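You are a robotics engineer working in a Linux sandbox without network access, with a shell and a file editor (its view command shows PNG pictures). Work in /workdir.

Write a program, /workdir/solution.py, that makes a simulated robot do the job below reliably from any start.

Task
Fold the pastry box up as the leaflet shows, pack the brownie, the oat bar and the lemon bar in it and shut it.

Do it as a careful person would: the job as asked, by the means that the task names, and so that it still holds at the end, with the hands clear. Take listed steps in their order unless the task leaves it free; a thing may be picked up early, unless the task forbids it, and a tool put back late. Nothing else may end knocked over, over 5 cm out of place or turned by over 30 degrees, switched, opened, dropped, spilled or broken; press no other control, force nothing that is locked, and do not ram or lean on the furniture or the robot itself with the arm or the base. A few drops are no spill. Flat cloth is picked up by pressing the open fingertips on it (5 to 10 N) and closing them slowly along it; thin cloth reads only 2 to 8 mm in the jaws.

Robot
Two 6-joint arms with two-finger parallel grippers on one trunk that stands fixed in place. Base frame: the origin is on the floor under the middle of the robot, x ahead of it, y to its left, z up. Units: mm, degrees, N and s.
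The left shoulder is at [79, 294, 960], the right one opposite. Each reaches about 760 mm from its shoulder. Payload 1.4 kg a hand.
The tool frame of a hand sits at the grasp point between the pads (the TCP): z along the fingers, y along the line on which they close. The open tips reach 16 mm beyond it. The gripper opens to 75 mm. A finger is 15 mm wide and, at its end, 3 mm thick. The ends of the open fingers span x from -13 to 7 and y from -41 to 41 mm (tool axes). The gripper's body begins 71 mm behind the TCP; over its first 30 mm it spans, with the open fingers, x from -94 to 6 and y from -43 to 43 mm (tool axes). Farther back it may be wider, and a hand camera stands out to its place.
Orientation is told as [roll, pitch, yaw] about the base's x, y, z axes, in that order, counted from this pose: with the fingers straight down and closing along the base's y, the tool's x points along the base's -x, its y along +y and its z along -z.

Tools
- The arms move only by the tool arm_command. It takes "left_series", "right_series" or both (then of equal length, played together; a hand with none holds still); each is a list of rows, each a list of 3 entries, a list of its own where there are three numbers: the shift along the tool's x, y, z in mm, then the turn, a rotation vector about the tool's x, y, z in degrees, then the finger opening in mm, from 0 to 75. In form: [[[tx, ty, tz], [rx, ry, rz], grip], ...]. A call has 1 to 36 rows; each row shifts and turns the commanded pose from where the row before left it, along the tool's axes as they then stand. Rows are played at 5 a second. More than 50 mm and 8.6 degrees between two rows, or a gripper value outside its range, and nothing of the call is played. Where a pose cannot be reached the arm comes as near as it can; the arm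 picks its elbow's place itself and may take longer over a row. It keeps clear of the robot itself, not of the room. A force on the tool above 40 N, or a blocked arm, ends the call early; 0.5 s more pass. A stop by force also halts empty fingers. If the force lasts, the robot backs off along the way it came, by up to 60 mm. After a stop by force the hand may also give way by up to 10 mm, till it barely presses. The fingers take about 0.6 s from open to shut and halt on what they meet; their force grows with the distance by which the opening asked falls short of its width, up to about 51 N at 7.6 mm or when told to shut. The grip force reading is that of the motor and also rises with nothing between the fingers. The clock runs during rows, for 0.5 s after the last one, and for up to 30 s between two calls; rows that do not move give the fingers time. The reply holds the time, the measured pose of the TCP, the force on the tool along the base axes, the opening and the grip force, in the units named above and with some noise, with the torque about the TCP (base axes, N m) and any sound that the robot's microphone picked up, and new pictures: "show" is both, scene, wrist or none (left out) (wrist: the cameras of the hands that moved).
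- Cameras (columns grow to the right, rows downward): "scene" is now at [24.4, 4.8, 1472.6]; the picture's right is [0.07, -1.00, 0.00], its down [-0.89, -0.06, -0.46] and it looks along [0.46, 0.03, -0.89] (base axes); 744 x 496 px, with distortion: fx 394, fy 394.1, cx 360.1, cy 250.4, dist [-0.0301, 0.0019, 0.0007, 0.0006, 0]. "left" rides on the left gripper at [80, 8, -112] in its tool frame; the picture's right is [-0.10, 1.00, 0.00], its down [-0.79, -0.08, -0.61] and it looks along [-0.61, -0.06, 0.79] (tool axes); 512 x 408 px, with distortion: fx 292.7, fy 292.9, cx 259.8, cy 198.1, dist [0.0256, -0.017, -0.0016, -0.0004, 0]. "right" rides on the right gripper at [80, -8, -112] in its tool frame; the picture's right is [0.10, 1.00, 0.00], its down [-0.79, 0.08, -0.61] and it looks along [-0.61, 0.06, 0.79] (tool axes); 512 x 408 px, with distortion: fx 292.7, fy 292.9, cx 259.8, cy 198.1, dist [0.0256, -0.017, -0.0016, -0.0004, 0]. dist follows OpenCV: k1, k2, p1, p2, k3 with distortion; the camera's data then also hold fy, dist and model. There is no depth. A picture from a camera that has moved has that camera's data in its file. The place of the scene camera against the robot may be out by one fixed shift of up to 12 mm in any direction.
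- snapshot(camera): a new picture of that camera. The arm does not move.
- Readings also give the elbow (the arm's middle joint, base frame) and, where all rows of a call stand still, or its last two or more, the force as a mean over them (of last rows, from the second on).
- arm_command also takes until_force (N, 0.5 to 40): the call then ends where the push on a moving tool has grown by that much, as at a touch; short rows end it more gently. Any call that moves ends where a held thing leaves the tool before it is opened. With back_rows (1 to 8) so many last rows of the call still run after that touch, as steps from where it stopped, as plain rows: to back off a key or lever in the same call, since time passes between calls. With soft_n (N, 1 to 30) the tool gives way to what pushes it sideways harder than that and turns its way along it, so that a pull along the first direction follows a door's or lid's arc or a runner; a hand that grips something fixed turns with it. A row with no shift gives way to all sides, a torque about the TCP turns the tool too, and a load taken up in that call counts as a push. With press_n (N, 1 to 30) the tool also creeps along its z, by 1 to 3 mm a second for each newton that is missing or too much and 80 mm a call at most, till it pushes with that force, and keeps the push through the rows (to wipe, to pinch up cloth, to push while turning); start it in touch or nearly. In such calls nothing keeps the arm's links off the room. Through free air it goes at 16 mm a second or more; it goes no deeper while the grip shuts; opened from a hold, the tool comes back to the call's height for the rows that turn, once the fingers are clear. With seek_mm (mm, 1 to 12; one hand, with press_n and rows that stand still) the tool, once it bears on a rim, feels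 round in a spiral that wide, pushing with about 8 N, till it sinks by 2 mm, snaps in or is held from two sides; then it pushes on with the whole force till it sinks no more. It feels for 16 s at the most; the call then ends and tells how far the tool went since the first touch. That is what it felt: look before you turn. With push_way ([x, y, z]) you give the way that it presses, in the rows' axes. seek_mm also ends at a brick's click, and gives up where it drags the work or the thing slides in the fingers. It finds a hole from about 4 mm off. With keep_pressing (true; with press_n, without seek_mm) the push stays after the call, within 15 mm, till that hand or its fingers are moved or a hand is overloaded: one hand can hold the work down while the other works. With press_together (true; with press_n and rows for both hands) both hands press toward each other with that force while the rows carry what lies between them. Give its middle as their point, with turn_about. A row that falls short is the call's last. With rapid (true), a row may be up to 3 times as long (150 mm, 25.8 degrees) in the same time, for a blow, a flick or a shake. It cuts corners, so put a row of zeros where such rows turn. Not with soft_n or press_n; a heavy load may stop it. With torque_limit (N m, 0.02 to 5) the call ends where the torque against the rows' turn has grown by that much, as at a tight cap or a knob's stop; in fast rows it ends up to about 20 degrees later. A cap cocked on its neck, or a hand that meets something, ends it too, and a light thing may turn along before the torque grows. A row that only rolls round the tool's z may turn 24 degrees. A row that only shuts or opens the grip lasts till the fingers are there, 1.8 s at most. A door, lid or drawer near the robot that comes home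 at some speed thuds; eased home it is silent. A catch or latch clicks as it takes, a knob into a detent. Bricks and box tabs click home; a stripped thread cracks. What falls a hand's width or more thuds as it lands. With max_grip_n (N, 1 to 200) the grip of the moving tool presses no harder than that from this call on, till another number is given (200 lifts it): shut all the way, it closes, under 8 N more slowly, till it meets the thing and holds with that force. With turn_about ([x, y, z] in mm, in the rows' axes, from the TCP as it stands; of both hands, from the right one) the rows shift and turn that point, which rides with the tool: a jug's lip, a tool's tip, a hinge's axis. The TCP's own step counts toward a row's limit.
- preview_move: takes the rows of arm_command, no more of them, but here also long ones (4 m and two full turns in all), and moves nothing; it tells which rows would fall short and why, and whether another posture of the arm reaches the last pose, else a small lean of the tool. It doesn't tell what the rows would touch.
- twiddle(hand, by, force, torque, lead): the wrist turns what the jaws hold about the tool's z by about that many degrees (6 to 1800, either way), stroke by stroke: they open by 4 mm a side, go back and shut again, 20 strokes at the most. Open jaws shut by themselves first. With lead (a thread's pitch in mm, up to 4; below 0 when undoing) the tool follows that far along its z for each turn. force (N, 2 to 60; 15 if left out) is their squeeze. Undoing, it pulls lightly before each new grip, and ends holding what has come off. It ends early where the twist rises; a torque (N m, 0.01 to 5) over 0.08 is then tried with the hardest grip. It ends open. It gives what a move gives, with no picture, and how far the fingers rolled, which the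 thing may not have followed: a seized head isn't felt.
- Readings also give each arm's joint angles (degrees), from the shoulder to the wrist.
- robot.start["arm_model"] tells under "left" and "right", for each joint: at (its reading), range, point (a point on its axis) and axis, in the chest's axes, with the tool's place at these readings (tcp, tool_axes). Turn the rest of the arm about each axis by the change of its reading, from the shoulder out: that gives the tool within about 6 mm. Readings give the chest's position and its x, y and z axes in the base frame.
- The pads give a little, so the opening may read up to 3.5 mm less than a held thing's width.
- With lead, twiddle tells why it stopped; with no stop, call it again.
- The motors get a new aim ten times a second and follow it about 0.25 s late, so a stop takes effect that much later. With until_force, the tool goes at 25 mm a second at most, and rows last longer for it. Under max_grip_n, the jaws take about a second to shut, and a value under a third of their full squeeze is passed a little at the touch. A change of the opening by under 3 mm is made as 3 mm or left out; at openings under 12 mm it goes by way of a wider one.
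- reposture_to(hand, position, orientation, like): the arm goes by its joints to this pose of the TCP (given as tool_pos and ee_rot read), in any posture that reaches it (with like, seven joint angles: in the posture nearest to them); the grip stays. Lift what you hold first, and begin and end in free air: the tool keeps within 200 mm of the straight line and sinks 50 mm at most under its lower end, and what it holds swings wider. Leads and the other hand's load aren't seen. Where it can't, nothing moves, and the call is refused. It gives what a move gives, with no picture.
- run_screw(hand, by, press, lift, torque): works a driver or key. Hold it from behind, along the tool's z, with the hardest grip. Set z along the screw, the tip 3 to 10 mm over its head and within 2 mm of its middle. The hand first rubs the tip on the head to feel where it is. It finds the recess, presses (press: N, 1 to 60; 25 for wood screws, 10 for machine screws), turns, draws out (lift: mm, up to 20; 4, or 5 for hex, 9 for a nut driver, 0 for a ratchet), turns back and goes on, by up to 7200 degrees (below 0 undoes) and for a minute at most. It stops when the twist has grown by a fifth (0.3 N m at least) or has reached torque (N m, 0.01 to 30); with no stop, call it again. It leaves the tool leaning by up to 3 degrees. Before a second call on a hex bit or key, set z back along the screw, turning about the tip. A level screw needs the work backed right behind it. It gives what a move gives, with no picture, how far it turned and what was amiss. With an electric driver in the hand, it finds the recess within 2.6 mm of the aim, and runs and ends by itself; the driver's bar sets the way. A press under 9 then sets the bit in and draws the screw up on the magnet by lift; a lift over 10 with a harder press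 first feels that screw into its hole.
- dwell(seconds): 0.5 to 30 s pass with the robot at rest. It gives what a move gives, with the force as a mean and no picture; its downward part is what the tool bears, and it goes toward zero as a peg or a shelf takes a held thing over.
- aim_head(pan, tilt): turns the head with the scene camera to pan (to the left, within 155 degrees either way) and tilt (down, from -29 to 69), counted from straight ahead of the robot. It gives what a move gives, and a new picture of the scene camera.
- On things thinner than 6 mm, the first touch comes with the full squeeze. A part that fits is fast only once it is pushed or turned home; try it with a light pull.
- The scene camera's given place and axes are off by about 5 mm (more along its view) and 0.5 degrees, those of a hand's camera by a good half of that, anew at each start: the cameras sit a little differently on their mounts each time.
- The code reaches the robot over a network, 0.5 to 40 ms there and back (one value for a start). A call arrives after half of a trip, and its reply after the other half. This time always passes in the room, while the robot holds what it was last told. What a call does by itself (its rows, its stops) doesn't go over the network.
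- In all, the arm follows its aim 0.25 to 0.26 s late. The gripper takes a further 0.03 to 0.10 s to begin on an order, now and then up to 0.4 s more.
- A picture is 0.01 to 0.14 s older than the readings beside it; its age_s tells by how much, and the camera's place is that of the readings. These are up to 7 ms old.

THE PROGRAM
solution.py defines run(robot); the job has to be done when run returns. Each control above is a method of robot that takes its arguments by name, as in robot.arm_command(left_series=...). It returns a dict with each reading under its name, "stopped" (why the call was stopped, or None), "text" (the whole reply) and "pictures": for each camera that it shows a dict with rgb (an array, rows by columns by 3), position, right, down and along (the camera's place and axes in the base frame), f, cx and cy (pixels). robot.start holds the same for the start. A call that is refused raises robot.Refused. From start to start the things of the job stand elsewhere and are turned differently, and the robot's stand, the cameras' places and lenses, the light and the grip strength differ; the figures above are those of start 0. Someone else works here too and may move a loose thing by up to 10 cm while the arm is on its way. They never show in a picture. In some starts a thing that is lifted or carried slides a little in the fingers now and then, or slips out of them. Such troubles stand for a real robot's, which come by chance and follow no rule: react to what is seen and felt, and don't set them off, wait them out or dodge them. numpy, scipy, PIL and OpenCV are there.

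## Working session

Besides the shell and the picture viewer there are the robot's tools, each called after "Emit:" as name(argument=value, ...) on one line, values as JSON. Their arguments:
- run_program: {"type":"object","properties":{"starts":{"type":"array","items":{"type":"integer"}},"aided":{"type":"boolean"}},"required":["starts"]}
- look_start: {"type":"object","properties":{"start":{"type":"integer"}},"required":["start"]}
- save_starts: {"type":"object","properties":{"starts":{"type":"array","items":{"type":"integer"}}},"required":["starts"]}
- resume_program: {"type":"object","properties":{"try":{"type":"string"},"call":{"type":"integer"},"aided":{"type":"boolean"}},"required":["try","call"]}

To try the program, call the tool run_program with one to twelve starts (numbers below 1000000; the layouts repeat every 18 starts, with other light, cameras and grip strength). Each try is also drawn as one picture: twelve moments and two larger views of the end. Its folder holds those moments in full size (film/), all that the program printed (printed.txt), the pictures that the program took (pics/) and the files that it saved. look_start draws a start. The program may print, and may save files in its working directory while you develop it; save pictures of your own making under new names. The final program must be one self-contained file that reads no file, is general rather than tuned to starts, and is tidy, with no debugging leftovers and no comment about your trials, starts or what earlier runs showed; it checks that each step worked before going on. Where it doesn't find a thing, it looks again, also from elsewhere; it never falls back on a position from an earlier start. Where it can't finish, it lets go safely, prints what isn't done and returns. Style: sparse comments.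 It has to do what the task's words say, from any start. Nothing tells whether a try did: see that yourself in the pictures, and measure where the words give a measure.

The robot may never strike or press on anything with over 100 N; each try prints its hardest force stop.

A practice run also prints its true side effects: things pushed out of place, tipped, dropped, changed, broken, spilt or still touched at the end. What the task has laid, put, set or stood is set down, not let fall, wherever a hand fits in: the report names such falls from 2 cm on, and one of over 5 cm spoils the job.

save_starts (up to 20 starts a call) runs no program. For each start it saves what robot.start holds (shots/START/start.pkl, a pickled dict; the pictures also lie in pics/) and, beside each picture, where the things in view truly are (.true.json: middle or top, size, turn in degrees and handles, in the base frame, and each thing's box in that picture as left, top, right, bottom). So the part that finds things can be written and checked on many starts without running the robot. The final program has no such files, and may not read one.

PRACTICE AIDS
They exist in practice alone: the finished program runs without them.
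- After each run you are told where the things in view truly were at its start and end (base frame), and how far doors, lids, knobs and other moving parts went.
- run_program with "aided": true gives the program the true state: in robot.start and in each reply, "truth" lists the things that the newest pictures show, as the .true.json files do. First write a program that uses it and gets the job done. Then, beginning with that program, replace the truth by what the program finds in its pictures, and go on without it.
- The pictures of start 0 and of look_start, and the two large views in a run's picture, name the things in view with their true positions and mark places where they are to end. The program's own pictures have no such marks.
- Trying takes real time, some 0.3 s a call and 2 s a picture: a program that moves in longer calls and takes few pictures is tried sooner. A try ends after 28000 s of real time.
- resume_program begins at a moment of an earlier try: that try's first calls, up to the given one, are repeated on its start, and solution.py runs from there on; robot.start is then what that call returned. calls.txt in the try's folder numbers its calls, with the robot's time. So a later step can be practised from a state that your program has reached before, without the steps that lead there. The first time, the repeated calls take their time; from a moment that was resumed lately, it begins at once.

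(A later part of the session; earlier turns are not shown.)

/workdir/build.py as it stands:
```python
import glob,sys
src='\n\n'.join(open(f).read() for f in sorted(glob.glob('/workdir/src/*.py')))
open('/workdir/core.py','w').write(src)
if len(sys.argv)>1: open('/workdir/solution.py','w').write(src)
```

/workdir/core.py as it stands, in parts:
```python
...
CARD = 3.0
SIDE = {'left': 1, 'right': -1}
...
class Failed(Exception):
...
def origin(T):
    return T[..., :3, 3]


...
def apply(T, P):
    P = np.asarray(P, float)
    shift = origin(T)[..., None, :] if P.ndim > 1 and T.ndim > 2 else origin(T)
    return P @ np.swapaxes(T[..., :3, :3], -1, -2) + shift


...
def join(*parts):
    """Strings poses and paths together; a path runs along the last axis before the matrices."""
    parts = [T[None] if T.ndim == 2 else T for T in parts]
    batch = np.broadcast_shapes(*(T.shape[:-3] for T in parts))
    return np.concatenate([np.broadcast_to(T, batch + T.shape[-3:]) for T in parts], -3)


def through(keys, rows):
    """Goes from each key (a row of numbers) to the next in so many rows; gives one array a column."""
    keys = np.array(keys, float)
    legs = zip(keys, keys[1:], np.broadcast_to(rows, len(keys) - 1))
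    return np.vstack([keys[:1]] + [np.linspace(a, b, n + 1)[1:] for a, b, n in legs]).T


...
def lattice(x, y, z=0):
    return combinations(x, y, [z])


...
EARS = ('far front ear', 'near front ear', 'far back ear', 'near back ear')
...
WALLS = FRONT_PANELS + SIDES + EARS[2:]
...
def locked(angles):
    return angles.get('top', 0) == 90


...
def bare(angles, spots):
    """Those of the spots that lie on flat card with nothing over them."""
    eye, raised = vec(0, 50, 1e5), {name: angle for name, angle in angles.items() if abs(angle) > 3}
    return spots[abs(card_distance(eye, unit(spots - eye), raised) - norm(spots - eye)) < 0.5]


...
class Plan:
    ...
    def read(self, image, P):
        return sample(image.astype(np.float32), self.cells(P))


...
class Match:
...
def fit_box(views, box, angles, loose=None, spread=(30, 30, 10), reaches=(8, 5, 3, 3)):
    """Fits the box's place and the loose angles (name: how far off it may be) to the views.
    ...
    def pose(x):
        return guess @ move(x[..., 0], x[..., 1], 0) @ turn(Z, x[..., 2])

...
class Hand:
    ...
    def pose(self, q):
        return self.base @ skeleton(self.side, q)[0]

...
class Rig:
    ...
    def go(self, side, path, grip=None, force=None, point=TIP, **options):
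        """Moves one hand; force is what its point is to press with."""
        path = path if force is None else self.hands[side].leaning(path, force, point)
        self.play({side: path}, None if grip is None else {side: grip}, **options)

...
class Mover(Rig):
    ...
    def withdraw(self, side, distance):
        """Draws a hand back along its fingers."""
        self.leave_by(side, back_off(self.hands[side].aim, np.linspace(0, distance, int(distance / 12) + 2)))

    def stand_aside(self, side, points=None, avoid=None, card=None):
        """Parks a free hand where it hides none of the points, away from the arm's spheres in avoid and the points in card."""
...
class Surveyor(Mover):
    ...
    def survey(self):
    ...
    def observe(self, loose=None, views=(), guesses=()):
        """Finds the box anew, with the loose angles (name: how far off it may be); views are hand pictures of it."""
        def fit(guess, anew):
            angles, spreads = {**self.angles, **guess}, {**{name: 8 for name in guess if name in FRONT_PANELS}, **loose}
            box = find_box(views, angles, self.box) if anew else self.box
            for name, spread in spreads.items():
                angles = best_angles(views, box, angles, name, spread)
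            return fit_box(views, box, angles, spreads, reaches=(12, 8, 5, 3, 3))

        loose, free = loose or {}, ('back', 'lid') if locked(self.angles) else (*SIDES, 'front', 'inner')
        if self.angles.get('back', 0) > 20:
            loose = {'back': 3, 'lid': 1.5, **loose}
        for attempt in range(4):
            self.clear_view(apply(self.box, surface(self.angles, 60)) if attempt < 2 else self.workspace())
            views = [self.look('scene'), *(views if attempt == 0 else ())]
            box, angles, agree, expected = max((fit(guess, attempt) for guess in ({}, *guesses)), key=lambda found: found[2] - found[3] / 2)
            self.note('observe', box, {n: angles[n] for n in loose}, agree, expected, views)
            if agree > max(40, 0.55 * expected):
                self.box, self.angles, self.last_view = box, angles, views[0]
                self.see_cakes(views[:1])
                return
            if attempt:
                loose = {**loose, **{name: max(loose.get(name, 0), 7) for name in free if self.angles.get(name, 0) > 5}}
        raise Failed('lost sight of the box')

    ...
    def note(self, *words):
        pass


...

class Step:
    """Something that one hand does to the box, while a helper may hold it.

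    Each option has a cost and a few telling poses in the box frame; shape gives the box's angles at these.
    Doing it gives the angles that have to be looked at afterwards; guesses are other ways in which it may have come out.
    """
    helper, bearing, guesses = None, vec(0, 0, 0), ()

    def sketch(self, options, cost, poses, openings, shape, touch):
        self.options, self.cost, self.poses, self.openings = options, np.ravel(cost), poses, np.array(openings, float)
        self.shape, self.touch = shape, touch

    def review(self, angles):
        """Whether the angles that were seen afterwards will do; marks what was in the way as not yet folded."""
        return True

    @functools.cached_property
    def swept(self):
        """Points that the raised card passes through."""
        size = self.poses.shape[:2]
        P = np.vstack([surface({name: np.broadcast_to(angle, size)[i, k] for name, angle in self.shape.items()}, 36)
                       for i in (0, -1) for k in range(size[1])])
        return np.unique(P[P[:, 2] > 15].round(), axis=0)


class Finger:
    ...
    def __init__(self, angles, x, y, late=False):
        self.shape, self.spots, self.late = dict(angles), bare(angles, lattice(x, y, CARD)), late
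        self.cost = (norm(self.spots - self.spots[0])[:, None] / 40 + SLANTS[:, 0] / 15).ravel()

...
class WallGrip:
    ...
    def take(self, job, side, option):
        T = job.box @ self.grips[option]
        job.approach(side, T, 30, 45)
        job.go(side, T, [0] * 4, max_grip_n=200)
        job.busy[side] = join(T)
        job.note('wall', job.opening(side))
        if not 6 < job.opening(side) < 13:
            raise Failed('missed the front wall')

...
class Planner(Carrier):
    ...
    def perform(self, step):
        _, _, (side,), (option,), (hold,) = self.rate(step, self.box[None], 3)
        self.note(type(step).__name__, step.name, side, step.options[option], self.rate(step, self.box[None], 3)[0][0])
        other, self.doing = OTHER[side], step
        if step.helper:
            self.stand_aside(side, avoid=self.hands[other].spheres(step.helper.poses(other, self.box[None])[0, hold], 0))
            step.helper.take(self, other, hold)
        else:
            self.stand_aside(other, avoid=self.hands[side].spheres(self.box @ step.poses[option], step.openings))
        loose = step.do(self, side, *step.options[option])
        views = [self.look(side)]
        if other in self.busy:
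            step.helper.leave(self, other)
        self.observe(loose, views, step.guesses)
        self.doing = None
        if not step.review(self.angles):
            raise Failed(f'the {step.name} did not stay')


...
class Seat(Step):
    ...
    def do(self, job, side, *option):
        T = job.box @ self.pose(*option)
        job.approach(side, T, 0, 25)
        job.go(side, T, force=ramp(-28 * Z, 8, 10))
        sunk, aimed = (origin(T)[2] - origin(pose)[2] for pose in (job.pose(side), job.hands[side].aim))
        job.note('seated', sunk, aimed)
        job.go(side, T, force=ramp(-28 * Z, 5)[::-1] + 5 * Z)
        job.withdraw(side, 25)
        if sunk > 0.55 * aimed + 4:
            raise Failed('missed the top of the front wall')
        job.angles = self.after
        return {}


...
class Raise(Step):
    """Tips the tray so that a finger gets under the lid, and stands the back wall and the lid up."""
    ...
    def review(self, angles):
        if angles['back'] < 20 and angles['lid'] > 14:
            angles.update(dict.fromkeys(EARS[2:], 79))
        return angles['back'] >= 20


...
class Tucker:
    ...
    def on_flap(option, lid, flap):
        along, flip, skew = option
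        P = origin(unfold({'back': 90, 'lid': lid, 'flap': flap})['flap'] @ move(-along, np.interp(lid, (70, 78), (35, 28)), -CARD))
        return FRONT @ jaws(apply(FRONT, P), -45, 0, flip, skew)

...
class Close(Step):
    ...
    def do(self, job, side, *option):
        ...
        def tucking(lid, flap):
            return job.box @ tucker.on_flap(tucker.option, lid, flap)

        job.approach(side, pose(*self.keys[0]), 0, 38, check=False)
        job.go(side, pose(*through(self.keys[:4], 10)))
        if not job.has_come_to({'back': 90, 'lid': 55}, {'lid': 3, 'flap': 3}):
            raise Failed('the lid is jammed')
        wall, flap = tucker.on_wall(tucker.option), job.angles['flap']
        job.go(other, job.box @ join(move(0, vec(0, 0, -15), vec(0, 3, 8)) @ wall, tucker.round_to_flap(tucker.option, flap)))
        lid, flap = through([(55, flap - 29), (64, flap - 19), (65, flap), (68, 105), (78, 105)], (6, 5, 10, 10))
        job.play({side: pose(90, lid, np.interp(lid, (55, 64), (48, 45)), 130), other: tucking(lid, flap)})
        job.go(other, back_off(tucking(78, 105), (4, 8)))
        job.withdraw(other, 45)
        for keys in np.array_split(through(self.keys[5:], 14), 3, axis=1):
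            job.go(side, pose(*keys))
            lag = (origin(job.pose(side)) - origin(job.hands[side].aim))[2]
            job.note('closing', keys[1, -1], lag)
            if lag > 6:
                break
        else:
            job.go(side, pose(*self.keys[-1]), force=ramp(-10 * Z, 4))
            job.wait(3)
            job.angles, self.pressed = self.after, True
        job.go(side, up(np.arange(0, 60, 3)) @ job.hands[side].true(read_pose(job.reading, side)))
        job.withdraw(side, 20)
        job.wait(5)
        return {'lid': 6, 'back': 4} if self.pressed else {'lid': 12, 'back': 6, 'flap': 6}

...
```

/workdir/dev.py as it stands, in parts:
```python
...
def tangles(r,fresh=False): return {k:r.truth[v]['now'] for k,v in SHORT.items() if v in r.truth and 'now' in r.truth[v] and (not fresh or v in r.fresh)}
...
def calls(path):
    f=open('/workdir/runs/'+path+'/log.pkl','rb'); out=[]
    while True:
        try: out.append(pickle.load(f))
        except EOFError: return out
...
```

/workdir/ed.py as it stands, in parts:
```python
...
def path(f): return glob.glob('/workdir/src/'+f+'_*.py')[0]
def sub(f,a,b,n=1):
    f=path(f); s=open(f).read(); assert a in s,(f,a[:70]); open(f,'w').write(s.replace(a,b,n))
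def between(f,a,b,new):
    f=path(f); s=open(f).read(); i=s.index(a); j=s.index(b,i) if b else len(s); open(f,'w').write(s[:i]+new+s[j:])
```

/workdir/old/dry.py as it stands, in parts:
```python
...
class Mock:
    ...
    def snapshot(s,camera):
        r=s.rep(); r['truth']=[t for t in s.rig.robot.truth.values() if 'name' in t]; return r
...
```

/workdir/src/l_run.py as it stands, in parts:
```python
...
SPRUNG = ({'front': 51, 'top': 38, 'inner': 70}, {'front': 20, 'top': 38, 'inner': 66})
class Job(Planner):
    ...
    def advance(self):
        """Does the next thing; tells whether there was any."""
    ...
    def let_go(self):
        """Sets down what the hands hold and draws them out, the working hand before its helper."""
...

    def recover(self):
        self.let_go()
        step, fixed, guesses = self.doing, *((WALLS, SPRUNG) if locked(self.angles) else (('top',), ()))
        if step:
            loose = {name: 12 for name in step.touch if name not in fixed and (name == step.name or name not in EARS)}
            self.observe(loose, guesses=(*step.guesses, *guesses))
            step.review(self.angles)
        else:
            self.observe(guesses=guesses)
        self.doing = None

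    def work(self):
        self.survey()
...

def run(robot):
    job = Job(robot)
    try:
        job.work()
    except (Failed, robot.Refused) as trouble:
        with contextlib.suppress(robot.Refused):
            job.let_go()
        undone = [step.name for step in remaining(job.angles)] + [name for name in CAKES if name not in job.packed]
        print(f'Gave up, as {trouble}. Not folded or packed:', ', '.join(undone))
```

View /workdir/v/a.png

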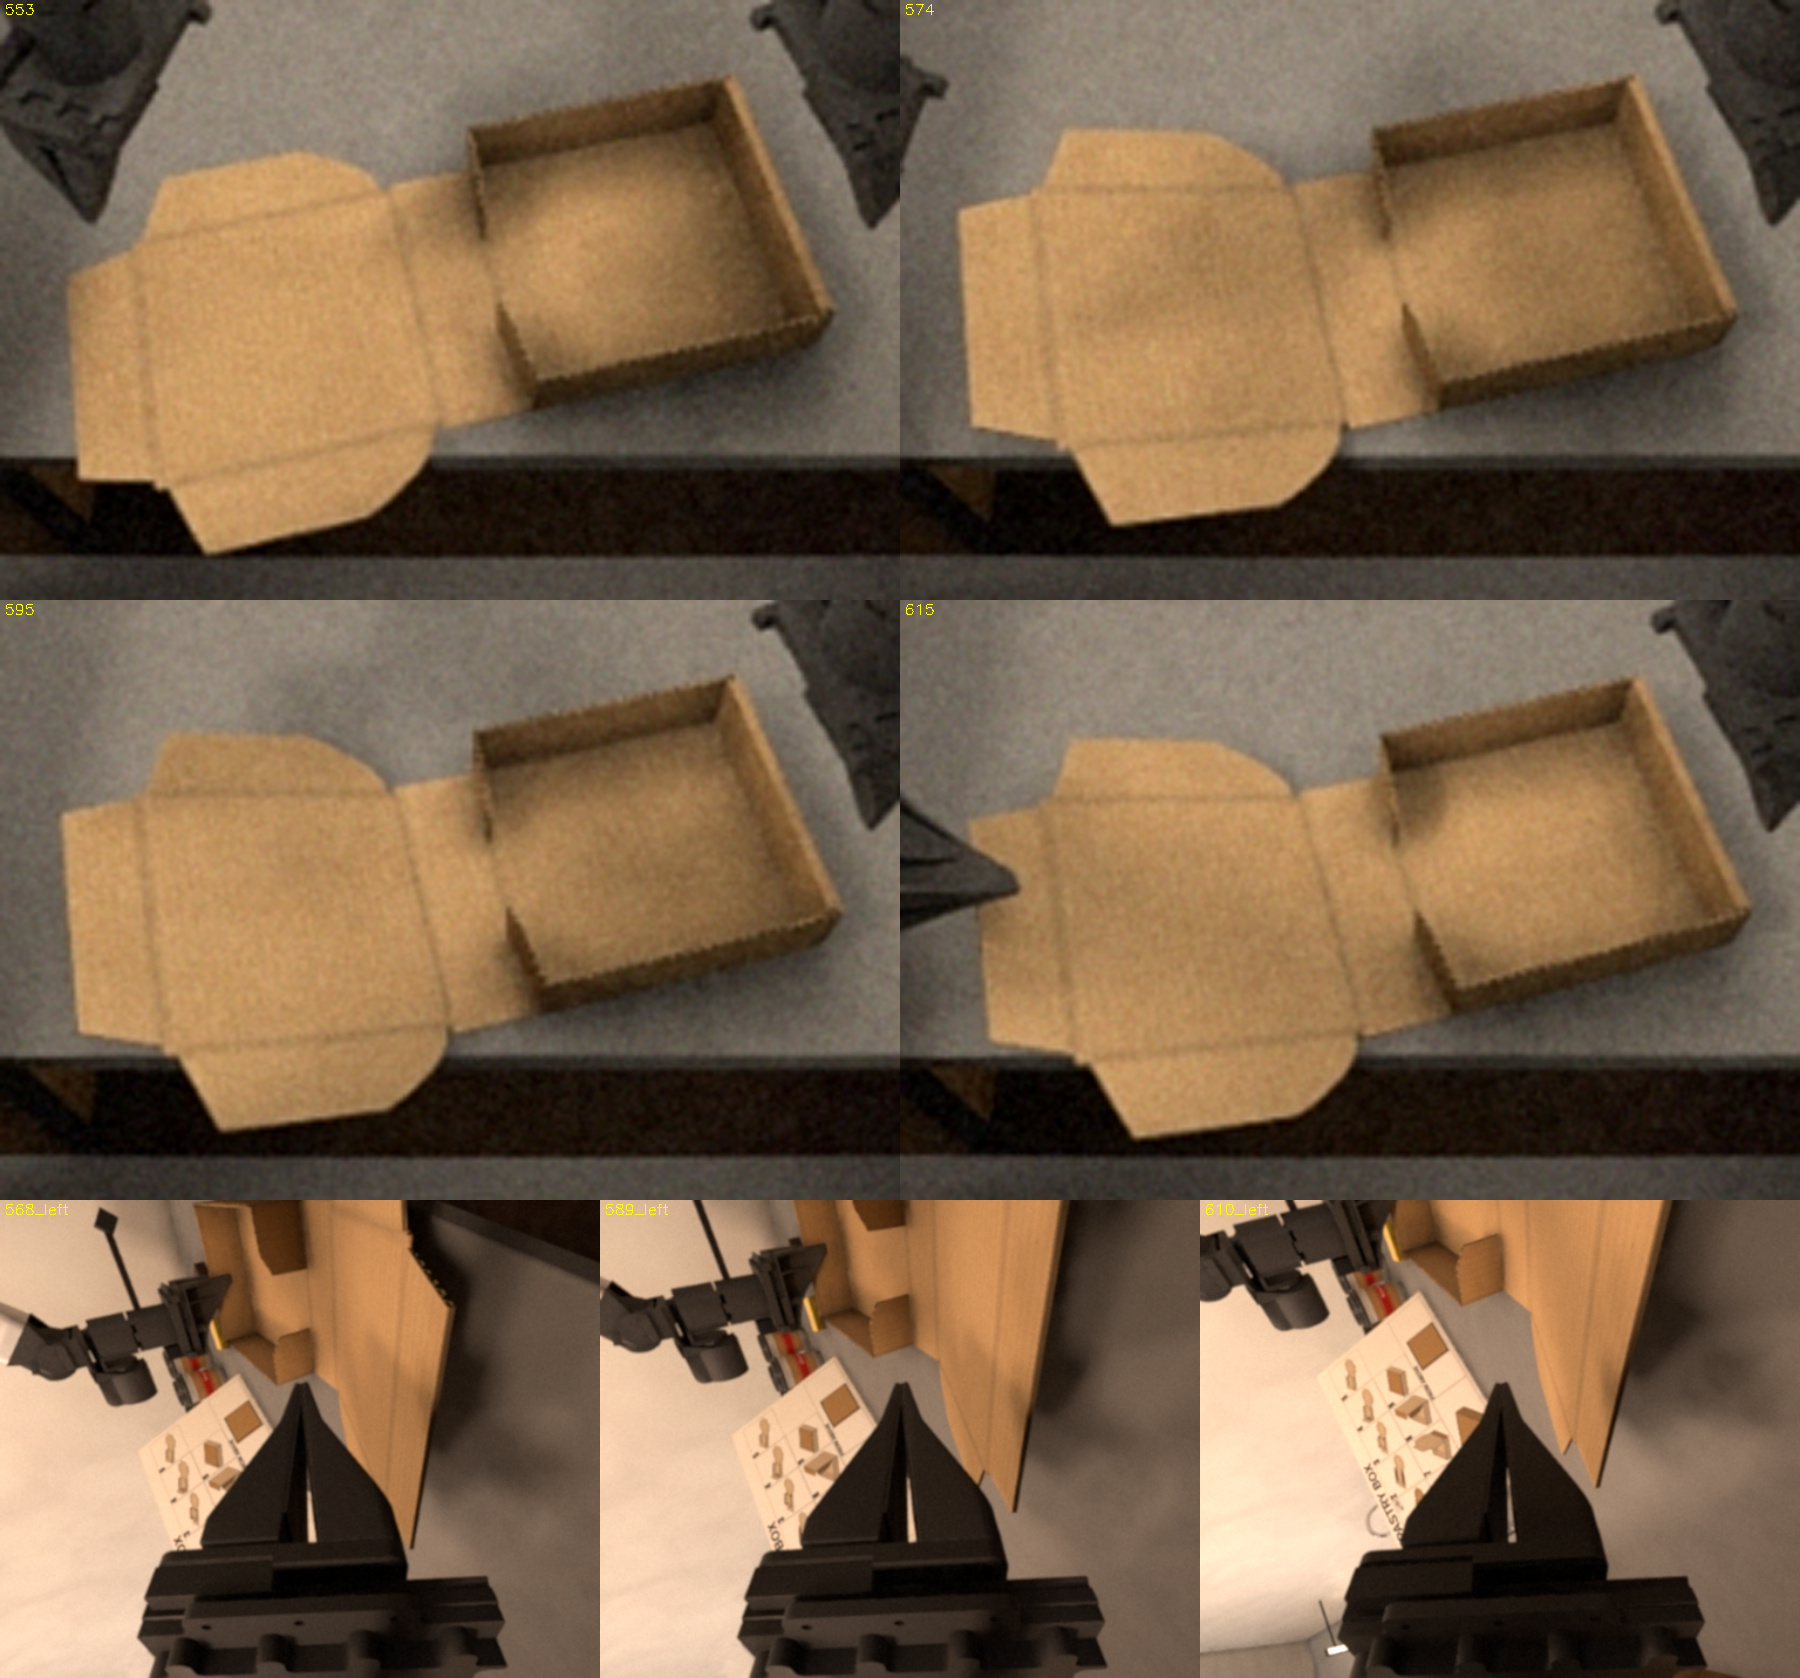

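```bash
cd /workdir && grep -n -A40 "Raise" runs/115_start409/full.txt | grep -v "^--" | cut -c1-230 | head -70; ls runs | tail -22 | head -12 | tr '\n' ' '; grep -h "observe\|TROUBLE" runs/121*/full.txt | cut -c1-250 | head
```

```text
159:[640] Raise back wall left [ 40.  -1. -12.] 24.9
160-[645] wall 8.9
161-[661] observe (433.4 10.4 0 y26.3) 486/585 back 37>41 (38) lid 8>6 (9) err [-10.6  -1.6  -0.7]
162-[661] Wing near wing left [ 24.   0. 160.] 25.0
163-[666] wall 13.3
164-[666] TROUBLE missed the front wall
165-[675] observe (425.6 18.0 0 y26.3) 275/457 back 41>43 (31) lid 6>-9 (6) near wing 0>0 (0) flap 0>6 (1) err [-10.4  -2.   -0.7]
166-  off: {'front': '90/52', 'top': '90/45', 'inner': '90/73', 'back': '43/31', 'lid': '-9/6'}
167-[675] Wing near wing left [ 24.   0. 160.] 14.1
168-[679] aim [-5.5  0. ] 18 [-0.7  0. ] 1
169-[681] wall 2.2
170-[681] TROUBLE missed the front wall
171-[687] observe (423.6 22.9 0 y26.1) 240/444 back 43>45 (32) lid -9>-24 (7) near wing 0>-5 (0) flap 6>11 (1) err [  9.6 -41.1   0.1]
172-[688] observe (404.2 62.4 0 y26.4) 318/440 back 43>40 (32) lid -9>-2 (7) near wing 0>-5 (0) flap 6>4 (1) err [-9.8 -1.6  0.4]
173-  off: {'front': '90/13', 'top': '90/40', 'inner': '90/66'}
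174-[688] place 3 6 24.4 13 (492.1 -29.9 0 y29.0)
175-[688] drag right 27 27 (492.1 -29.9 0 y29.0)
176-[694] wall 1.9
177-[694] TROUBLE missed the front wall
178-[700] observe (404.0 63.6 0 y26.0) 319/441 back 40>39 (32) lid -2>-1 (7) err [-10.   -1.4   0. ]
179-  off: {'front': '90/13', 'top': '90/40', 'inner': '90/66'}
180-[700] place 3 6 25.0 12 (492.8 10.5 0 y34.7)
181-[700] drag right 23 23 (492.8 10.5 0 y34.7)
182-[705] wall 0.0
183-[705] TROUBLE missed the front wall
184-[710] observe (404.0 63.7 0 y26.0) 334/441 back 39>37 (32) lid -1>1 (7) err [-10.   -1.3  -0. ]
185-  off: {'front': '90/13', 'top': '90/40', 'inner': '90/66'}
186-[710] place 6 6 9.2 1 (488.9 60.5 0 y37.5)
187-[710] drag right 21 21 (488.9 60.5 0 y37.5)
188-[715] wall 1.9
189-[715] TROUBLE missed the front wall
190-[721] observe (403.8 64.8 0 y25.7) 338/441 back 37>36 (32) lid 1>2 (7) err [-10.2  -1.2  -0.3]
191-  off: {'front': '90/13', 'top': '90/40', 'inner': '90/66'}
192-[721] place 6 6 9.8 1 (475.5 47.1 0 y35.4)
193-[721] drag right 18 18 (475.5 47.1 0 y35.4)
194-[726] wall 0.0
195-[726] TROUBLE missed the front wall
196-[731] observe (403.9 64.6 0 y25.7) 325/442 back 36>38 (32) lid 2>-0 (7) err [-10.1  -1.4  -0.3]
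197-  off: {'front': '90/13', 'top': '90/40', 'inner': '90/66'}
198-[731] place 6 6 8.1 1 (465.5 26.7 0 y32.4)
199-[731] drag right 17 17 (465.5 26.7 0 y32.4)
115_start410 115_start411 115_start412 115_start413 116_start409 117_start409 118_start409 119_start409 120_start409 121_start409 122_start1008 122_start1009 [677] observe (425.7 17.6 0 y26.3) 443/516 back 43>42 (31) lid -9>-8 (6) err [-10.3  -2.4  -0.7]
[677] TROUBLE found no hold to slide the box by
[678] observe (425.7 17.8 0 y26.4) 450/517 back 42>41 (31) lid -8>-6 (6) err [-10.3  -2.2  -0.6]
[678] TROUBLE found no hold to slide the box by
[679] observe (425.7 17.7 0 y26.4) 459/517 back 41>40 (31) lid -6>-5 (6) err [-10.3  -2.3  -0.6]
[679] TROUBLE found no hold to slide the box by
[680] observe (425.7 17.7 0 y26.4) 464/517 back 40>39 (31) lid -5>-4 (6) err [-10.3  -2.3  -0.6]
[705] observe (426.0 27.8 0 y25.2) 430/531 back 39>39 (32) lid -4>-2 (7) err [-10.   -2.2   0.2]
[716] observe (425.9 27.7 0 y25.3) 572/609 back 39>38 (32) lid -2>-1 (7) err [-10.1  -2.3   0.3]
[739] observe (424.3 31.6 0 y24.8) 668/703 back 38>38 (35) lid -1>1 (6) near wing 89>89 (91) err [-10.7  -1.4  -0.2]
```

```bash
cd /workdir && grep -n -A32 -m1 "\] Close" runs/115_start398/full.txt | cut -c1-220; grep -n "closing" runs/11[0-5]*/full.txt | awk '{print $1,$3,$4}' | sed 's/runs.//; s/.full.txt:[0-9]*:.[0-9]*.//' | awk '{a[$1]=a[$1]" "$3} END{for(k in a) print k,a[k]}' | sort; sed -n '/def stand_aside/,/^    def [a-z_]*(self.*$/p' src/f_rig.py; sed -n '/^def bare/,/^$/p' src/c_box.py
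```

```text
247:[940] Close lid left [ 40.  -1. -48.] 22.3
248-[943] aim [ 1.8 -2.4] 107 [ 1.8 -2.4] 107
249-[949] hold on 0.8 0.4 {lid=53.3 flap=76.0} 324 324
250-[954] closing 81.4 12.5
251-[960] observe (423.1 105.7 0 y10.7) 482/572 back 34>50 (83) lid 12>45 (46) flap 77>77 (78) err [-9.9 -1.3 -0.3]
252-[960] TROUBLE the lid did not stay
253-[961] observe (422.9 106.0 0 y10.6) 478/490 back 50>53 (83) lid 45>42 (46) err [-10.1  -1.   -0.4]
254-  off: {'back': '53/83'}
255-[961] Close lid left [ 0. -1.  0.] 24.8
256-[970] hold on 1.0 0.0 {lid=55.9 flap=76.0} 241 393
257-[975] closing 81.4 5.8
258-[976] closing 85.7 5.3
259-[977] closing 90.0 5.1
260-[985] observe (423.6 104.0 0 y10.4) 483/542 back 90>87 (88) lid 90>92 (94) err [-10.4  -2.   -0.6]
261-ALL DONE
262-final {'front': 90, 'top': 90, 'inner': 89, 'back': 88, 'lid': 94, 'flap': 86, 'near side': 91, 'near front ear': 90, 'near back ear': 90, 'near wing': 94, 'far side': 91, 'far front ear': 90, 'far back ear': 87, 'fa
110_start201  1.1 1.6 1.5
110_start203  3.7 3.7 3.7
110_start206  1.7 2.5 1.5
110_start208  1.7 1.5 2.3
110_start209  2.6 2.8 2.9
110_start210  1.5 1.2 2.9
110_start212  1.9 2.4 3.1
110_start214  2.6 3.6 3.1
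110_start215  2.4 2.3 3.0
111_start306  3.3 3.3 3.5
111_start307  3.0 2.6 2.8
111_start310  1.3 1.1 1.4
111_start312  3.8 3.0 3.4
111_start313  4.3 3.8 2.7
111_start316  2.5 1.7 1.8
111_start319  2.8 3.8 3.7
111_start330  3.7 3.9 3.3
115_start397  -0.8 -0.1 0.1
115_start398  12.5 5.8 5.3 5.1
115_start399  4.1 4.5 5.1
115_start401  5.0 4.1 3.8
115_start404  -1.6 -1.9 -0.4
115_start405  1.6 1.7 2.0
115_start407  -0.8 0.1 -0.6
115_start410  3.3 3.7 3.4
115_start411  -0.1 -1.1 0.2
115_start412  3.3 4.7 4.0
115_start413  1.3 1.9 2.3
    def stand_aside(self, side, points=None, avoid=None, card=None):
        """Parks a free hand where it hides none of the points, away from the arm's spheres in avoid and the points in card."""
        hand = self.hands[side]
        bearing, radius, height, pitch = combinations(np.arange(-80, 71, 10), (150, 210, 280), (190, 250, 330), (0, 25)).T
        tips = shoulder_of(side) * (1, 1, 0) + vec(radius * cosd(bearing), radius * sind(bearing), TABLE + height)
        T = join(hand.aim, tip_at(tips, bearing, pitch))
        S = hand.spheres(T, 30)
        cost = 3 * np.maximum(ROOMY + 5 - self.free_margin(side, T, 30), 0) + norm(S - S[0]).mean(1) / 40
        cost[0] -= 8
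        if avoid is not None:
            cost += 2 * np.maximum(ARMS_APART + 45 - arm_gap(S[:, None], avoid.reshape(-1, len(RADII), 3)).min(1), 0)
        if card is not None:
            cost += 2 * np.maximum(40 - (norm(S[:, :, None] - card[::3]).min(-1) - RADII).min(-1), 0)
        if points is not None:
            cost += [100 * hidden_by(centres, origin(self.eye), points).mean() for centres in S]
        if cost.argmin():
            self.fly(side, T[cost.argmin()], 0)
def bare(angles, spots):
    """Those of the spots that lie on flat card with nothing over them."""
    eye, raised = vec(0, 50, 1e5), {name: angle for name, angle in angles.items() if abs(angle) > 3}
    return spots[abs(card_distance(eye, unit(spots - eye), raised) - norm(spots - eye)) < 0.5]
```

```bash
cd /workdir && cat > e2.py <<'E'
import glob,re,os,dev
from core import *
for f in sorted(glob.glob('runs/11[0-5]_start*/full.txt')):
    d=os.path.dirname(f); L=open(f).read().split('\n'); C=None
    for i,l in enumerate(L):
        m=re.match(r'\[(\d+)\] hold on',l)
        if not m: continue
        side=[x for x in L[:i] if '] Close' in x][-1].split()[3]
        C=C or {c[0]:c for c in dev.calls(d[5:])}
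        n=int(m[1]); out=[]
        for k in range(n-1,n+8):
            if k in C and C[k][1]=='arm_command' and side+'_series' in C[k][2]:
                r,cmd=C[k][3],C[k][4][side]; out.append('%5.1f/%3.0f'%(r[side+'_tool_pos'][2]-cmd[2,3],r[side+'_ft_force'][2]))
        print(d[5:],side,*out,'|',*[x.split()[-1] for x in L[i:i+5] if 'closing' in x])
E
python3 e2.py; sed -n '/    def play/,/    def wait/p' src/f_rig.py
```

```text
110_start201 left  20.7/  3 -45.6/  1  -6.1/  0  -7.5/  1  -7.7/  1 | 1.1 1.6 1.5
110_start203 left  13.6/  0 -44.1/  2  -2.8/  1  -4.6/  1  -4.7/  1 | 3.7 3.7 3.7
110_start206 left  15.9/  0 -46.1/  1  -5.5/  1  -6.7/  1  -7.8/  2 | 1.7 2.5 1.5
110_start208 left  19.3/  2 -45.9/  2  -5.7/  1  -7.9/  0  -7.3/  2 | 1.7 1.5 2.3
110_start209 left  12.5/  1 -45.0/  2  -4.4/  1  -6.1/  1  -6.2/ -0 | 2.6 2.8 2.9
110_start210 left  16.8/  0 -44.5/  2  -5.7/  1  -7.8/  2  -6.3/  2 | 1.5 1.2 2.9
110_start212 left  22.1/  0 -45.6/  2  -5.3/  1  -6.7/  1  -6.2/  1 | 1.9 2.4 3.1
110_start214 left   7.8/  2 -44.8/  2  -4.6/  1  -5.4/  1  -6.1/  1 | 2.6 3.6 3.1
110_start215 left  11.1/  2 -44.3/  2  -4.8/  1  -6.8/  1  -6.2/  1 | 2.4 2.3 3.0
111_start306 left   5.9/  2 -44.6/  1  -3.7/  2  -5.5/  1  -5.4/  1 | 3.3 3.3 3.5
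111_start307 left   1.9/  1 -44.1/  2  -3.8/  1  -5.9/  1  -5.8/  1 | 3.0 2.6 2.8
111_start310 left   6.9/  1 -44.3/  1  -5.6/  1  -7.6/  1  -7.5/  1 | 1.3 1.1 1.4
111_start312 left  14.0/  3 -44.3/  2  -3.5/  2  -6.4/  2  -6.1/  2 | 3.8 3.0 3.4
111_start313 left   6.9/  0 -42.8/  2  -2.4/ -0  -4.7/  1  -5.9/  1 | 4.3 3.8 2.7
111_start316 left  15.8/  1 -44.6/  2  -4.8/  2  -7.7/ -0  -7.6/  2 | 2.5 1.7 1.8
111_start319 left   8.9/  2 -44.0/  1  -4.4/  1  -5.2/  1  -5.4/  2 | 2.8 3.8 3.7
111_start322 left  10.2/  0   4.9/  2   0.5/ -0  35.4/ -1 |
111_start322 left -36.9/  9  17.1/ -1   0.2/ -1  32.5/ -0  13.9/  1 |
111_start330 left  13.9/ -1 -44.0/  2  -3.7/  0  -5.5/  1  -6.2/  2 | 3.7 3.9 3.3
115_start397 left  -1.1/  1 -47.6/  2  -7.5/  2  -8.7/  0  -8.6/  1 | -0.8 -0.1 0.1
115_start398 left  29.3/  3 -39.5/  2   5.7/  4  72.1/ -1  10.5/ -1 | 12.5
115_start398 left -27.7/  9 -39.3/  1  -1.2/  2  -3.6/  1  -4.1/  1 | 5.8 5.3 5.1
115_start399 left  20.0/  2 -42.4/  1  -3.0/  1  -4.6/  1  -4.0/ -1 | 4.1 4.5 5.1
115_start401 left  18.5/  1 -44.0/  3  -1.8/  1  -4.5/  1  -4.7/  2 | 5.0 4.1 3.8
115_start404 left   8.1/  1 -50.0/  2  -8.9/  2 -11.2/  1  -9.8/  2 | -1.6 -1.9 -0.4
115_start405 left   5.3/  2 -45.7/  1  -5.5/  2  -7.4/  1  -7.2/  2 | 1.6 1.7 2.0
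115_start407 left  15.2/  0 -47.4/  2  -7.9/  1  -8.9/  2  -9.6/  2 | -0.8 0.1 -0.6
115_start410 left  32.8/  1 -44.3/  3  -3.8/  2  -5.4/ -0  -5.9/  1 | 3.3 3.7 3.4
115_start411 left  11.1/  2 -47.8/  2  -7.4/  1 -10.4/  1  -9.3/  1 | -0.1 -1.1 0.2
115_start412 left  12.2/  2 -43.1/  1  -3.8/  1  -4.3/  2  -5.1/  2 | 3.3 4.7 4.0
115_start413 left   8.3/  2 -44.5/  2  -5.8/  1  -7.1/  2  -6.9/  1 | 1.3 1.9 2.3
    def play(self, paths, grips=None, carrying=False, **options):
        """Plays true poses, one a row; a grip is one number or one a row. Short lists stay at their last entry."""
        paths = {side: join(path) for side, path in paths.items()}
        grips = {side: np.atleast_1d((grips or {}).get(side, hand.grip)).clip(0, 75) for side, hand in self.hands.items()}
        count = max(len(a) for a in (*paths.values(), *grips.values()))

        def filled(a):
            return a[np.arange(count).clip(0, len(a) - 1)]

        aims = {side: filled(paths.get(side, join(hand.aim))) for side, hand in self.hands.items()}
        grips = {side: filled(grips[side]) for side in SIDE}
        if arm_gap(*(self.hands[side].spheres(aims[side], grips[side]) for side in SIDE)).min() < -3:
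            raise Failed('the arms would meet')
        commands = {side: self.hands[side].as_read(aims[side]) for side in SIDE}
        sides, done = list(paths), 0
        for _ in range(count + 3):
            done = self.play_some(sides, commands, grips, done, options)
            why = self.reading['stopped']
            if why:
                self.forget_aims(paths)
                if 'left the tool' not in why:
                    raise Stopped(why)
                if carrying:
                    raise Slipped(why)
                sides, done = list(SIDE), min(done, count - 1)
            if done >= count:
                return

    def play_some(self, sides, commands, grips, first, options):
        """Sends one call's worth of rows from first on, and tells with which row to go on."""
        series, source = {side: [] for side in sides}, []
        last = {side: self.hands[side].command for side in sides}
        for i in range(first, len(commands[sides[0]])):
            parts = max(steps_between(last[side], commands[side][i], 49, 8.5) for side in sides)
            if source and len(source) + parts > 36:
                break
            for side in sides:
                way = blend(last[side], commands[side][i], np.arange(parts + 1) / parts)
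                series[side] += [[list(d[:3]), list(d[3:]), float(grips[side][i])] for d in twist(inv(way[:-1]) @ way[1:])]
                last[side] = commands[side][i]
            source += [i] * parts
        self.reading = self.robot.arm_command(**{side + '_series': series[side] for side in sides}, **options)
        self.heard += self.reading.get('heard') or ''
        row = re.search(r'row (\d+)', self.reading['stopped'] or '')
        i = source[min(int(row[1]), len(source)) - 1] if row else source[-1]
        for side in sides:
            self.hands[side].command, self.hands[side].grip = commands[side][i], float(grips[side][i])
        return i + 1

    def forget_aims(self, moved):
        """A stop sets both aims to where the hands are; those that were moving get theirs anew."""
        for side, hand in self.hands.items():
            hand.command = read_pose(self.reading, side)
        for side in moved:
            with contextlib.suppress(Failed):
                self.reposture(side)

    def reposture(self, side):
        command = self.hands[side].command
        orientation = Rotation.from_matrix((command @ DOWN)[:3, :3]).as_euler('xyz', degrees=True)
        try:
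            self.reading = self.robot.reposture_to(hand=side, position=list(origin(command)), orientation=list(orientation),
                                                   like=self.reading[side + '_joint angles'])
            why = self.reading['stopped']
        except self.robot.Refused as refusal:
            why = refusal
        if why:
            self.forget_aims(())
            raise Failed(f'the {side} hand is held back: {why}')

    def go(self, side, path, grip=None, force=None, point=TIP, **options):
        """Moves one hand; force is what its point is to press with."""
        path = path if force is None else self.hands[side].leaning(path, force, point)
        self.play({side: path}, None if grip is None else {side: grip}, **options)

    def set_grip(self, side, opening, rows=3, **options):
        self.go(side, self.hands[side].aim, [opening] * rows, **options)

    def wait(self, seconds):
```

```bash
cd /workdir && sed -i 's/r,cmd=C\[k\]\[3\],C\[k\]\[4\]\[side\]/r,cmd=C[k][3],C[k+1][4][side]/' e2.py && python3 e2.py | cut -c1-110
```

```text
110_start201 left   0.5/  3   0.9/  1   1.1/  0   1.6/  1   1.5/  1 | 1.1 1.6 1.5
110_start203 left   6.0/  0   1.9/  2   3.6/  1   3.5/  1   3.5/  1 | 3.7 3.7 3.7
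110_start206 left   3.4/  0   0.8/  1   1.8/  1   2.6/  1   1.7/  2 | 1.7 2.5 1.5
110_start208 left   3.9/  2   0.9/  2   1.9/  1   1.7/  0   2.5/  2 | 1.7 1.5 2.3
110_start209 left   2.8/  1   1.5/  2   2.7/  1   2.8/  1   2.9/ -0 | 2.6 2.8 2.9
110_start210 left   4.3/  0   1.9/  2   1.5/  1   1.3/  2   2.9/  2 | 1.5 1.2 2.9
110_start212 left   4.6/  0   1.2/  2   2.0/  1   2.5/  1   3.2/  1 | 1.9 2.4 3.1
110_start214 left   3.4/  2   1.8/  2   2.6/  1   3.6/  1   3.1/  1 | 2.6 3.6 3.1
110_start215 left   4.1/  2   2.2/  2   2.4/  1   2.3/  1   3.0/  1 | 2.4 2.3 3.0
111_start306 left   3.3/  2   2.5/  1   3.2/  2   3.2/  1   3.4/  1 | 3.3 3.3 3.5
111_start307 left   3.4/  1   2.2/  2   3.0/  1   2.6/  1   2.8/  1 | 3.0 2.6 2.8
111_start310 left   1.8/  1   2.0/  1   1.3/  1   1.1/  1   1.4/  1 | 1.3 1.1 1.4
111_start312 left   5.0/  3   3.1/  2   4.0/  2   3.2/  2   3.7/  2 | 3.8 3.0 3.4
111_start313 left   2.8/  0   3.5/  2   4.2/ -0   3.7/  1   2.6/  1 | 4.3 3.8 2.7
111_start316 left   3.8/  1   2.2/  2   2.7/  2   1.9/ -0   2.1/  2 | 2.5 1.7 1.8
111_start319 left   3.9/  2   2.4/  1   2.8/  1   3.9/  1   3.8/  2 | 2.8 3.8 3.7
111_start322 left   4.3/  0   0.6/  2   0.5/ -0  -0.4/ -1 |
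111_start322 left  17.0/  9   0.1/ -1   0.2/ -1  -1.2/ -0   1.8/  1 |
111_start330 left   2.5/ -1   4.0/  2   3.8/  0   4.1/  1   3.5/  2 | 3.7 3.9 3.3
115_start397 left  -0.2/  1  -1.2/  2  -0.7/  2  -0.1/  0   0.1/  1 | -0.8 -0.1 0.1
115_start398 left   5.3/  3   6.9/  2  13.2/  4   2.6/ -1   1.4/ -1 | 12.5
115_start398 left  19.2/  9   6.1/  1   6.0/  2   5.5/  1   5.2/  1 | 5.8 5.3 5.1
115_start399 left   4.4/  2   4.0/  1   4.2/  1   4.6/  1   5.3/ -1 | 4.1 4.5 5.1
115_start401 left   5.1/  1   2.8/  3   4.8/  1   3.9/  1   3.7/  2 | 5.0 4.1 3.8
115_start404 left   0.4/  1  -3.0/  2  -1.6/  2  -1.9/  1  -0.3/  2 | -1.6 -1.9 -0.4
115_start405 left   2.9/  2   0.9/  1   1.6/  2   1.8/  1   2.1/  2 | 1.6 1.7 2.0
115_start407 left   0.3/  0  -0.8/  2  -0.8/  1   0.1/  2  -0.6/  2 | -0.8 0.1 -0.6
115_start410 left   5.1/  1   2.3/  3   3.4/  2   3.8/ -0   3.5/  1 | 3.3 3.7 3.4
115_start411 left   0.4/  2  -1.3/  2  -0.1/  1  -1.1/  1   0.2/  1 | -0.1 -1.1 0.2
115_start412 left   2.9/  2   3.4/  1   3.3/  1   4.8/  2   4.0/  2 | 3.3 4.7 4.0
115_start413 left   3.8/  2   2.1/  2   1.4/  1   2.0/  2   2.4/  1 | 1.3 1.9 2.3
```

```bash
cd /workdir && cat > e1.py <<'E'
from ed import *
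sub('k',"""        job.withdraw(other, 45)
        for keys in np.array_split(through(self.keys[5:], 14), 3, axis=1):
            job.go(side, pose(*keys))
            lag = (origin(job.pose(side)) - origin(job.hands[side].aim))[2]
            job.note('closing', keys[1, -1], lag)
            if lag > 6:
                break
""","""        job.withdraw(other, 45)
        usual = lag()
        for keys in np.array_split(through(self.keys[5:], 14), 3, axis=1):
            job.go(side, pose(*keys))
            job.note('closing', keys[1, -1], lag(), usual)
            if lag() > usual + 4:
                break
""")
sub('k',"""            return job.box @ tucker.on_flap(tucker.option, lid, flap)
""","""            return job.box @ tucker.on_flap(tucker.option, lid, flap)

        def lag():
            return (origin(job.pose(side)) - origin(job.hands[side].aim))[2]
""")
sub('i',"""        self.doing = None
        if not step.review(self.angles):
            raise Failed(f'the {step.name} did not stay')""","""        if not step.review(self.angles):
            raise Failed(f'the {step.name} did not stay')
        self.doing = None""")
sub('i',"""        self.shape, self.spots, self.late = dict(angles), bare(angles, lattice(x, y, CARD)), late
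""","""        spots = lattice(x, y, CARD)
        self.shape, self.spots, self.late = dict(angles), max(bare(angles, spots), spots[:1], key=len), late
""")
sub('i',"""class Step:
""","""class WallMissed(Failed):
    pass


class Step:
""")
sub('i',"raise Failed('missed the front wall')","raise WallMissed('missed the front wall')")
sub('j',"raise Failed('missed the top of the front wall')","raise WallMissed('missed the top of the front wall')")
between('l',"    def recover(self):","def run(robot):","""    def recover(self, trouble):
        self.let_go()
        step, guesses = self.doing, SPRUNG if isinstance(trouble, WallMissed) else ()
        if step:
            for side in SIDE:
                self.stand_aside(side, card=apply(self.box, step.swept))
            fixed = WALLS if locked(self.angles) else ('top',)
            loose = {name: 12 for name in step.touch if name not in fixed and (name == step.name or name not in EARS)}
            self.observe(loose, guesses=(*step.guesses, *guesses))
            step.review(self.angles)
        else:
            self.observe(guesses=guesses)
        self.doing = None

    def work(self):
        self.survey()
        troubles, upset = 0, None
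        for _ in range(110):
            try:
                if upset:
                    self.recover(upset)
                upset = None
                if not self.advance():
                    return
                self.setbacks = 0
            except Failed as trouble:
                self.note('TROUBLE', trouble)
                troubles, self.setbacks, upset = troubles + 1, self.setbacks + 1, upset or trouble
                if troubles > 20 or self.setbacks > 9:
                    raise
        raise Failed('it takes too many attempts')


""")
sub('l',"""    except (Failed, robot.Refused) as trouble:
        with contextlib.suppress(robot.Refused):
""","""    except Exception as trouble:
        with contextlib.suppress(robot.Refused):
""")
sub('g',"""            return fit_box(views, box, angles, spreads, reaches=(12, 8, 5, 3, 3))
""","""            return fit_box(views, box, angles, spreads, reaches=(12, 8, 5, 3, 3))

        def score(found):
            return found[2] - found[3] / 2 + 40 * locked(found[1])
""")
sub('g',"key=lambda found: found[2] - found[3] / 2)","key=score)")
E
cat ed.py; python3 e1.py && python3 build.py && sed -n '/def recover/,$p' src/l_run.py | tail -22; cat dry.sh; (time ./dry.sh 1 2) 2>&1 | tail -12
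```

```text
import glob
def path(f): return glob.glob('/workdir/src/'+f+'_*.py')[0]
def sub(f,a,b,n=1):
    f=path(f); s=open(f).read(); assert a in s,(f,a[:70]); open(f,'w').write(s.replace(a,b,n))
def between(f,a,b,new):
    f=path(f); s=open(f).read(); i=s.index(a); j=s.index(b,i) if b else len(s); open(f,'w').write(s[:i]+new+s[j:])
                    self.recover(upset)
                upset = None
                if not self.advance():
                    return
                self.setbacks = 0
            except Failed as trouble:
                self.note('TROUBLE', trouble)
                troubles, self.setbacks, upset = troubles + 1, self.setbacks + 1, upset or trouble
                if troubles > 20 or self.setbacks > 9:
                    raise
        raise Failed('it takes too many attempts')


def run(robot):
    job = Job(robot)
    try:
        job.work()
    except Exception as trouble:
        with contextlib.suppress(robot.Refused):
            job.let_go()
        undone = [step.name for step in remaining(job.angles)] + [name for name in CAKES if name not in job.packed]
        print(f'Gave up, as {trouble}. Not folded or packed:', ', '.join(undone))
#!/bin/bash
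export OMP_NUM_THREADS=1 OPENBLAS_NUM_THREADS=1
printf "%s\n" ${@:-$(seq 0 17)} | xargs -P2 -I{} sh -c 'python3 t2.py {} > dry/{}.txt 2>&1'
for i in ${@:-$(seq 0 17)}; do echo $i $(grep -c slide dry/$i.txt)s $(grep -c drag dry/$i.txt)d $(grep -c carry dry/$i.txt)c $(grep -c 'rake ' dry/$i.txt)t $(grep -c limit dry/$i.txt)L $(grep -c FAILED dry/$i.txt)F $(tail -2 dry/$i.txt | cut -c1-70); done
1 2s 1d 4c 0t 0L 0F DONE time 75 calls 470 rows 4346
2 4s 4d 7c 0t 0L 0F DONE time 115 calls 556 rows 5298

real	1m55.973s
user	3m0.562s
sys	0m7.127s
```

```bash
cd /workdir && cat > solution.py <<'E'
import sys; sys.path.insert(0,'/workdir')
from dev import *
NAMES_=('back','lid','flap','near back ear','far back ear','near side','far side','front','top')
def tell(job,tag):
    t=tangles(job.robot); print('   ',tag,' '.join('%s=%.1f'%(k,t.get(k,np.nan)) for k in NAMES_),flush=True)
_do=Raise.do
def do(self,job,side,*option):
    tell(job,'before')
    if not job.setbacks: return _do(self,job,side,*option)
    play=job.play
    def p(paths,*a,**k):
        if len(paths)<2: return play(paths,*a,**k)
        n=len(paths[side])
        for rows in np.array_split(np.arange(n),8):
            play({s:P[rows] for s,P in paths.items()})
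            for c in ('scene','right','left'): job.robot.snapshot(camera=c)
            tell(job,'[%d] row %d F %s'%(job.robot.n,rows[-1],np.round(job.reading[side+'_ft_force'])))
    job.play=p
    try: return _do(self,job,side,*option)
    finally: del job.play
Raise.do=do
def run(robot): go(robot,None,6)
E
```

```text
(no output)
```

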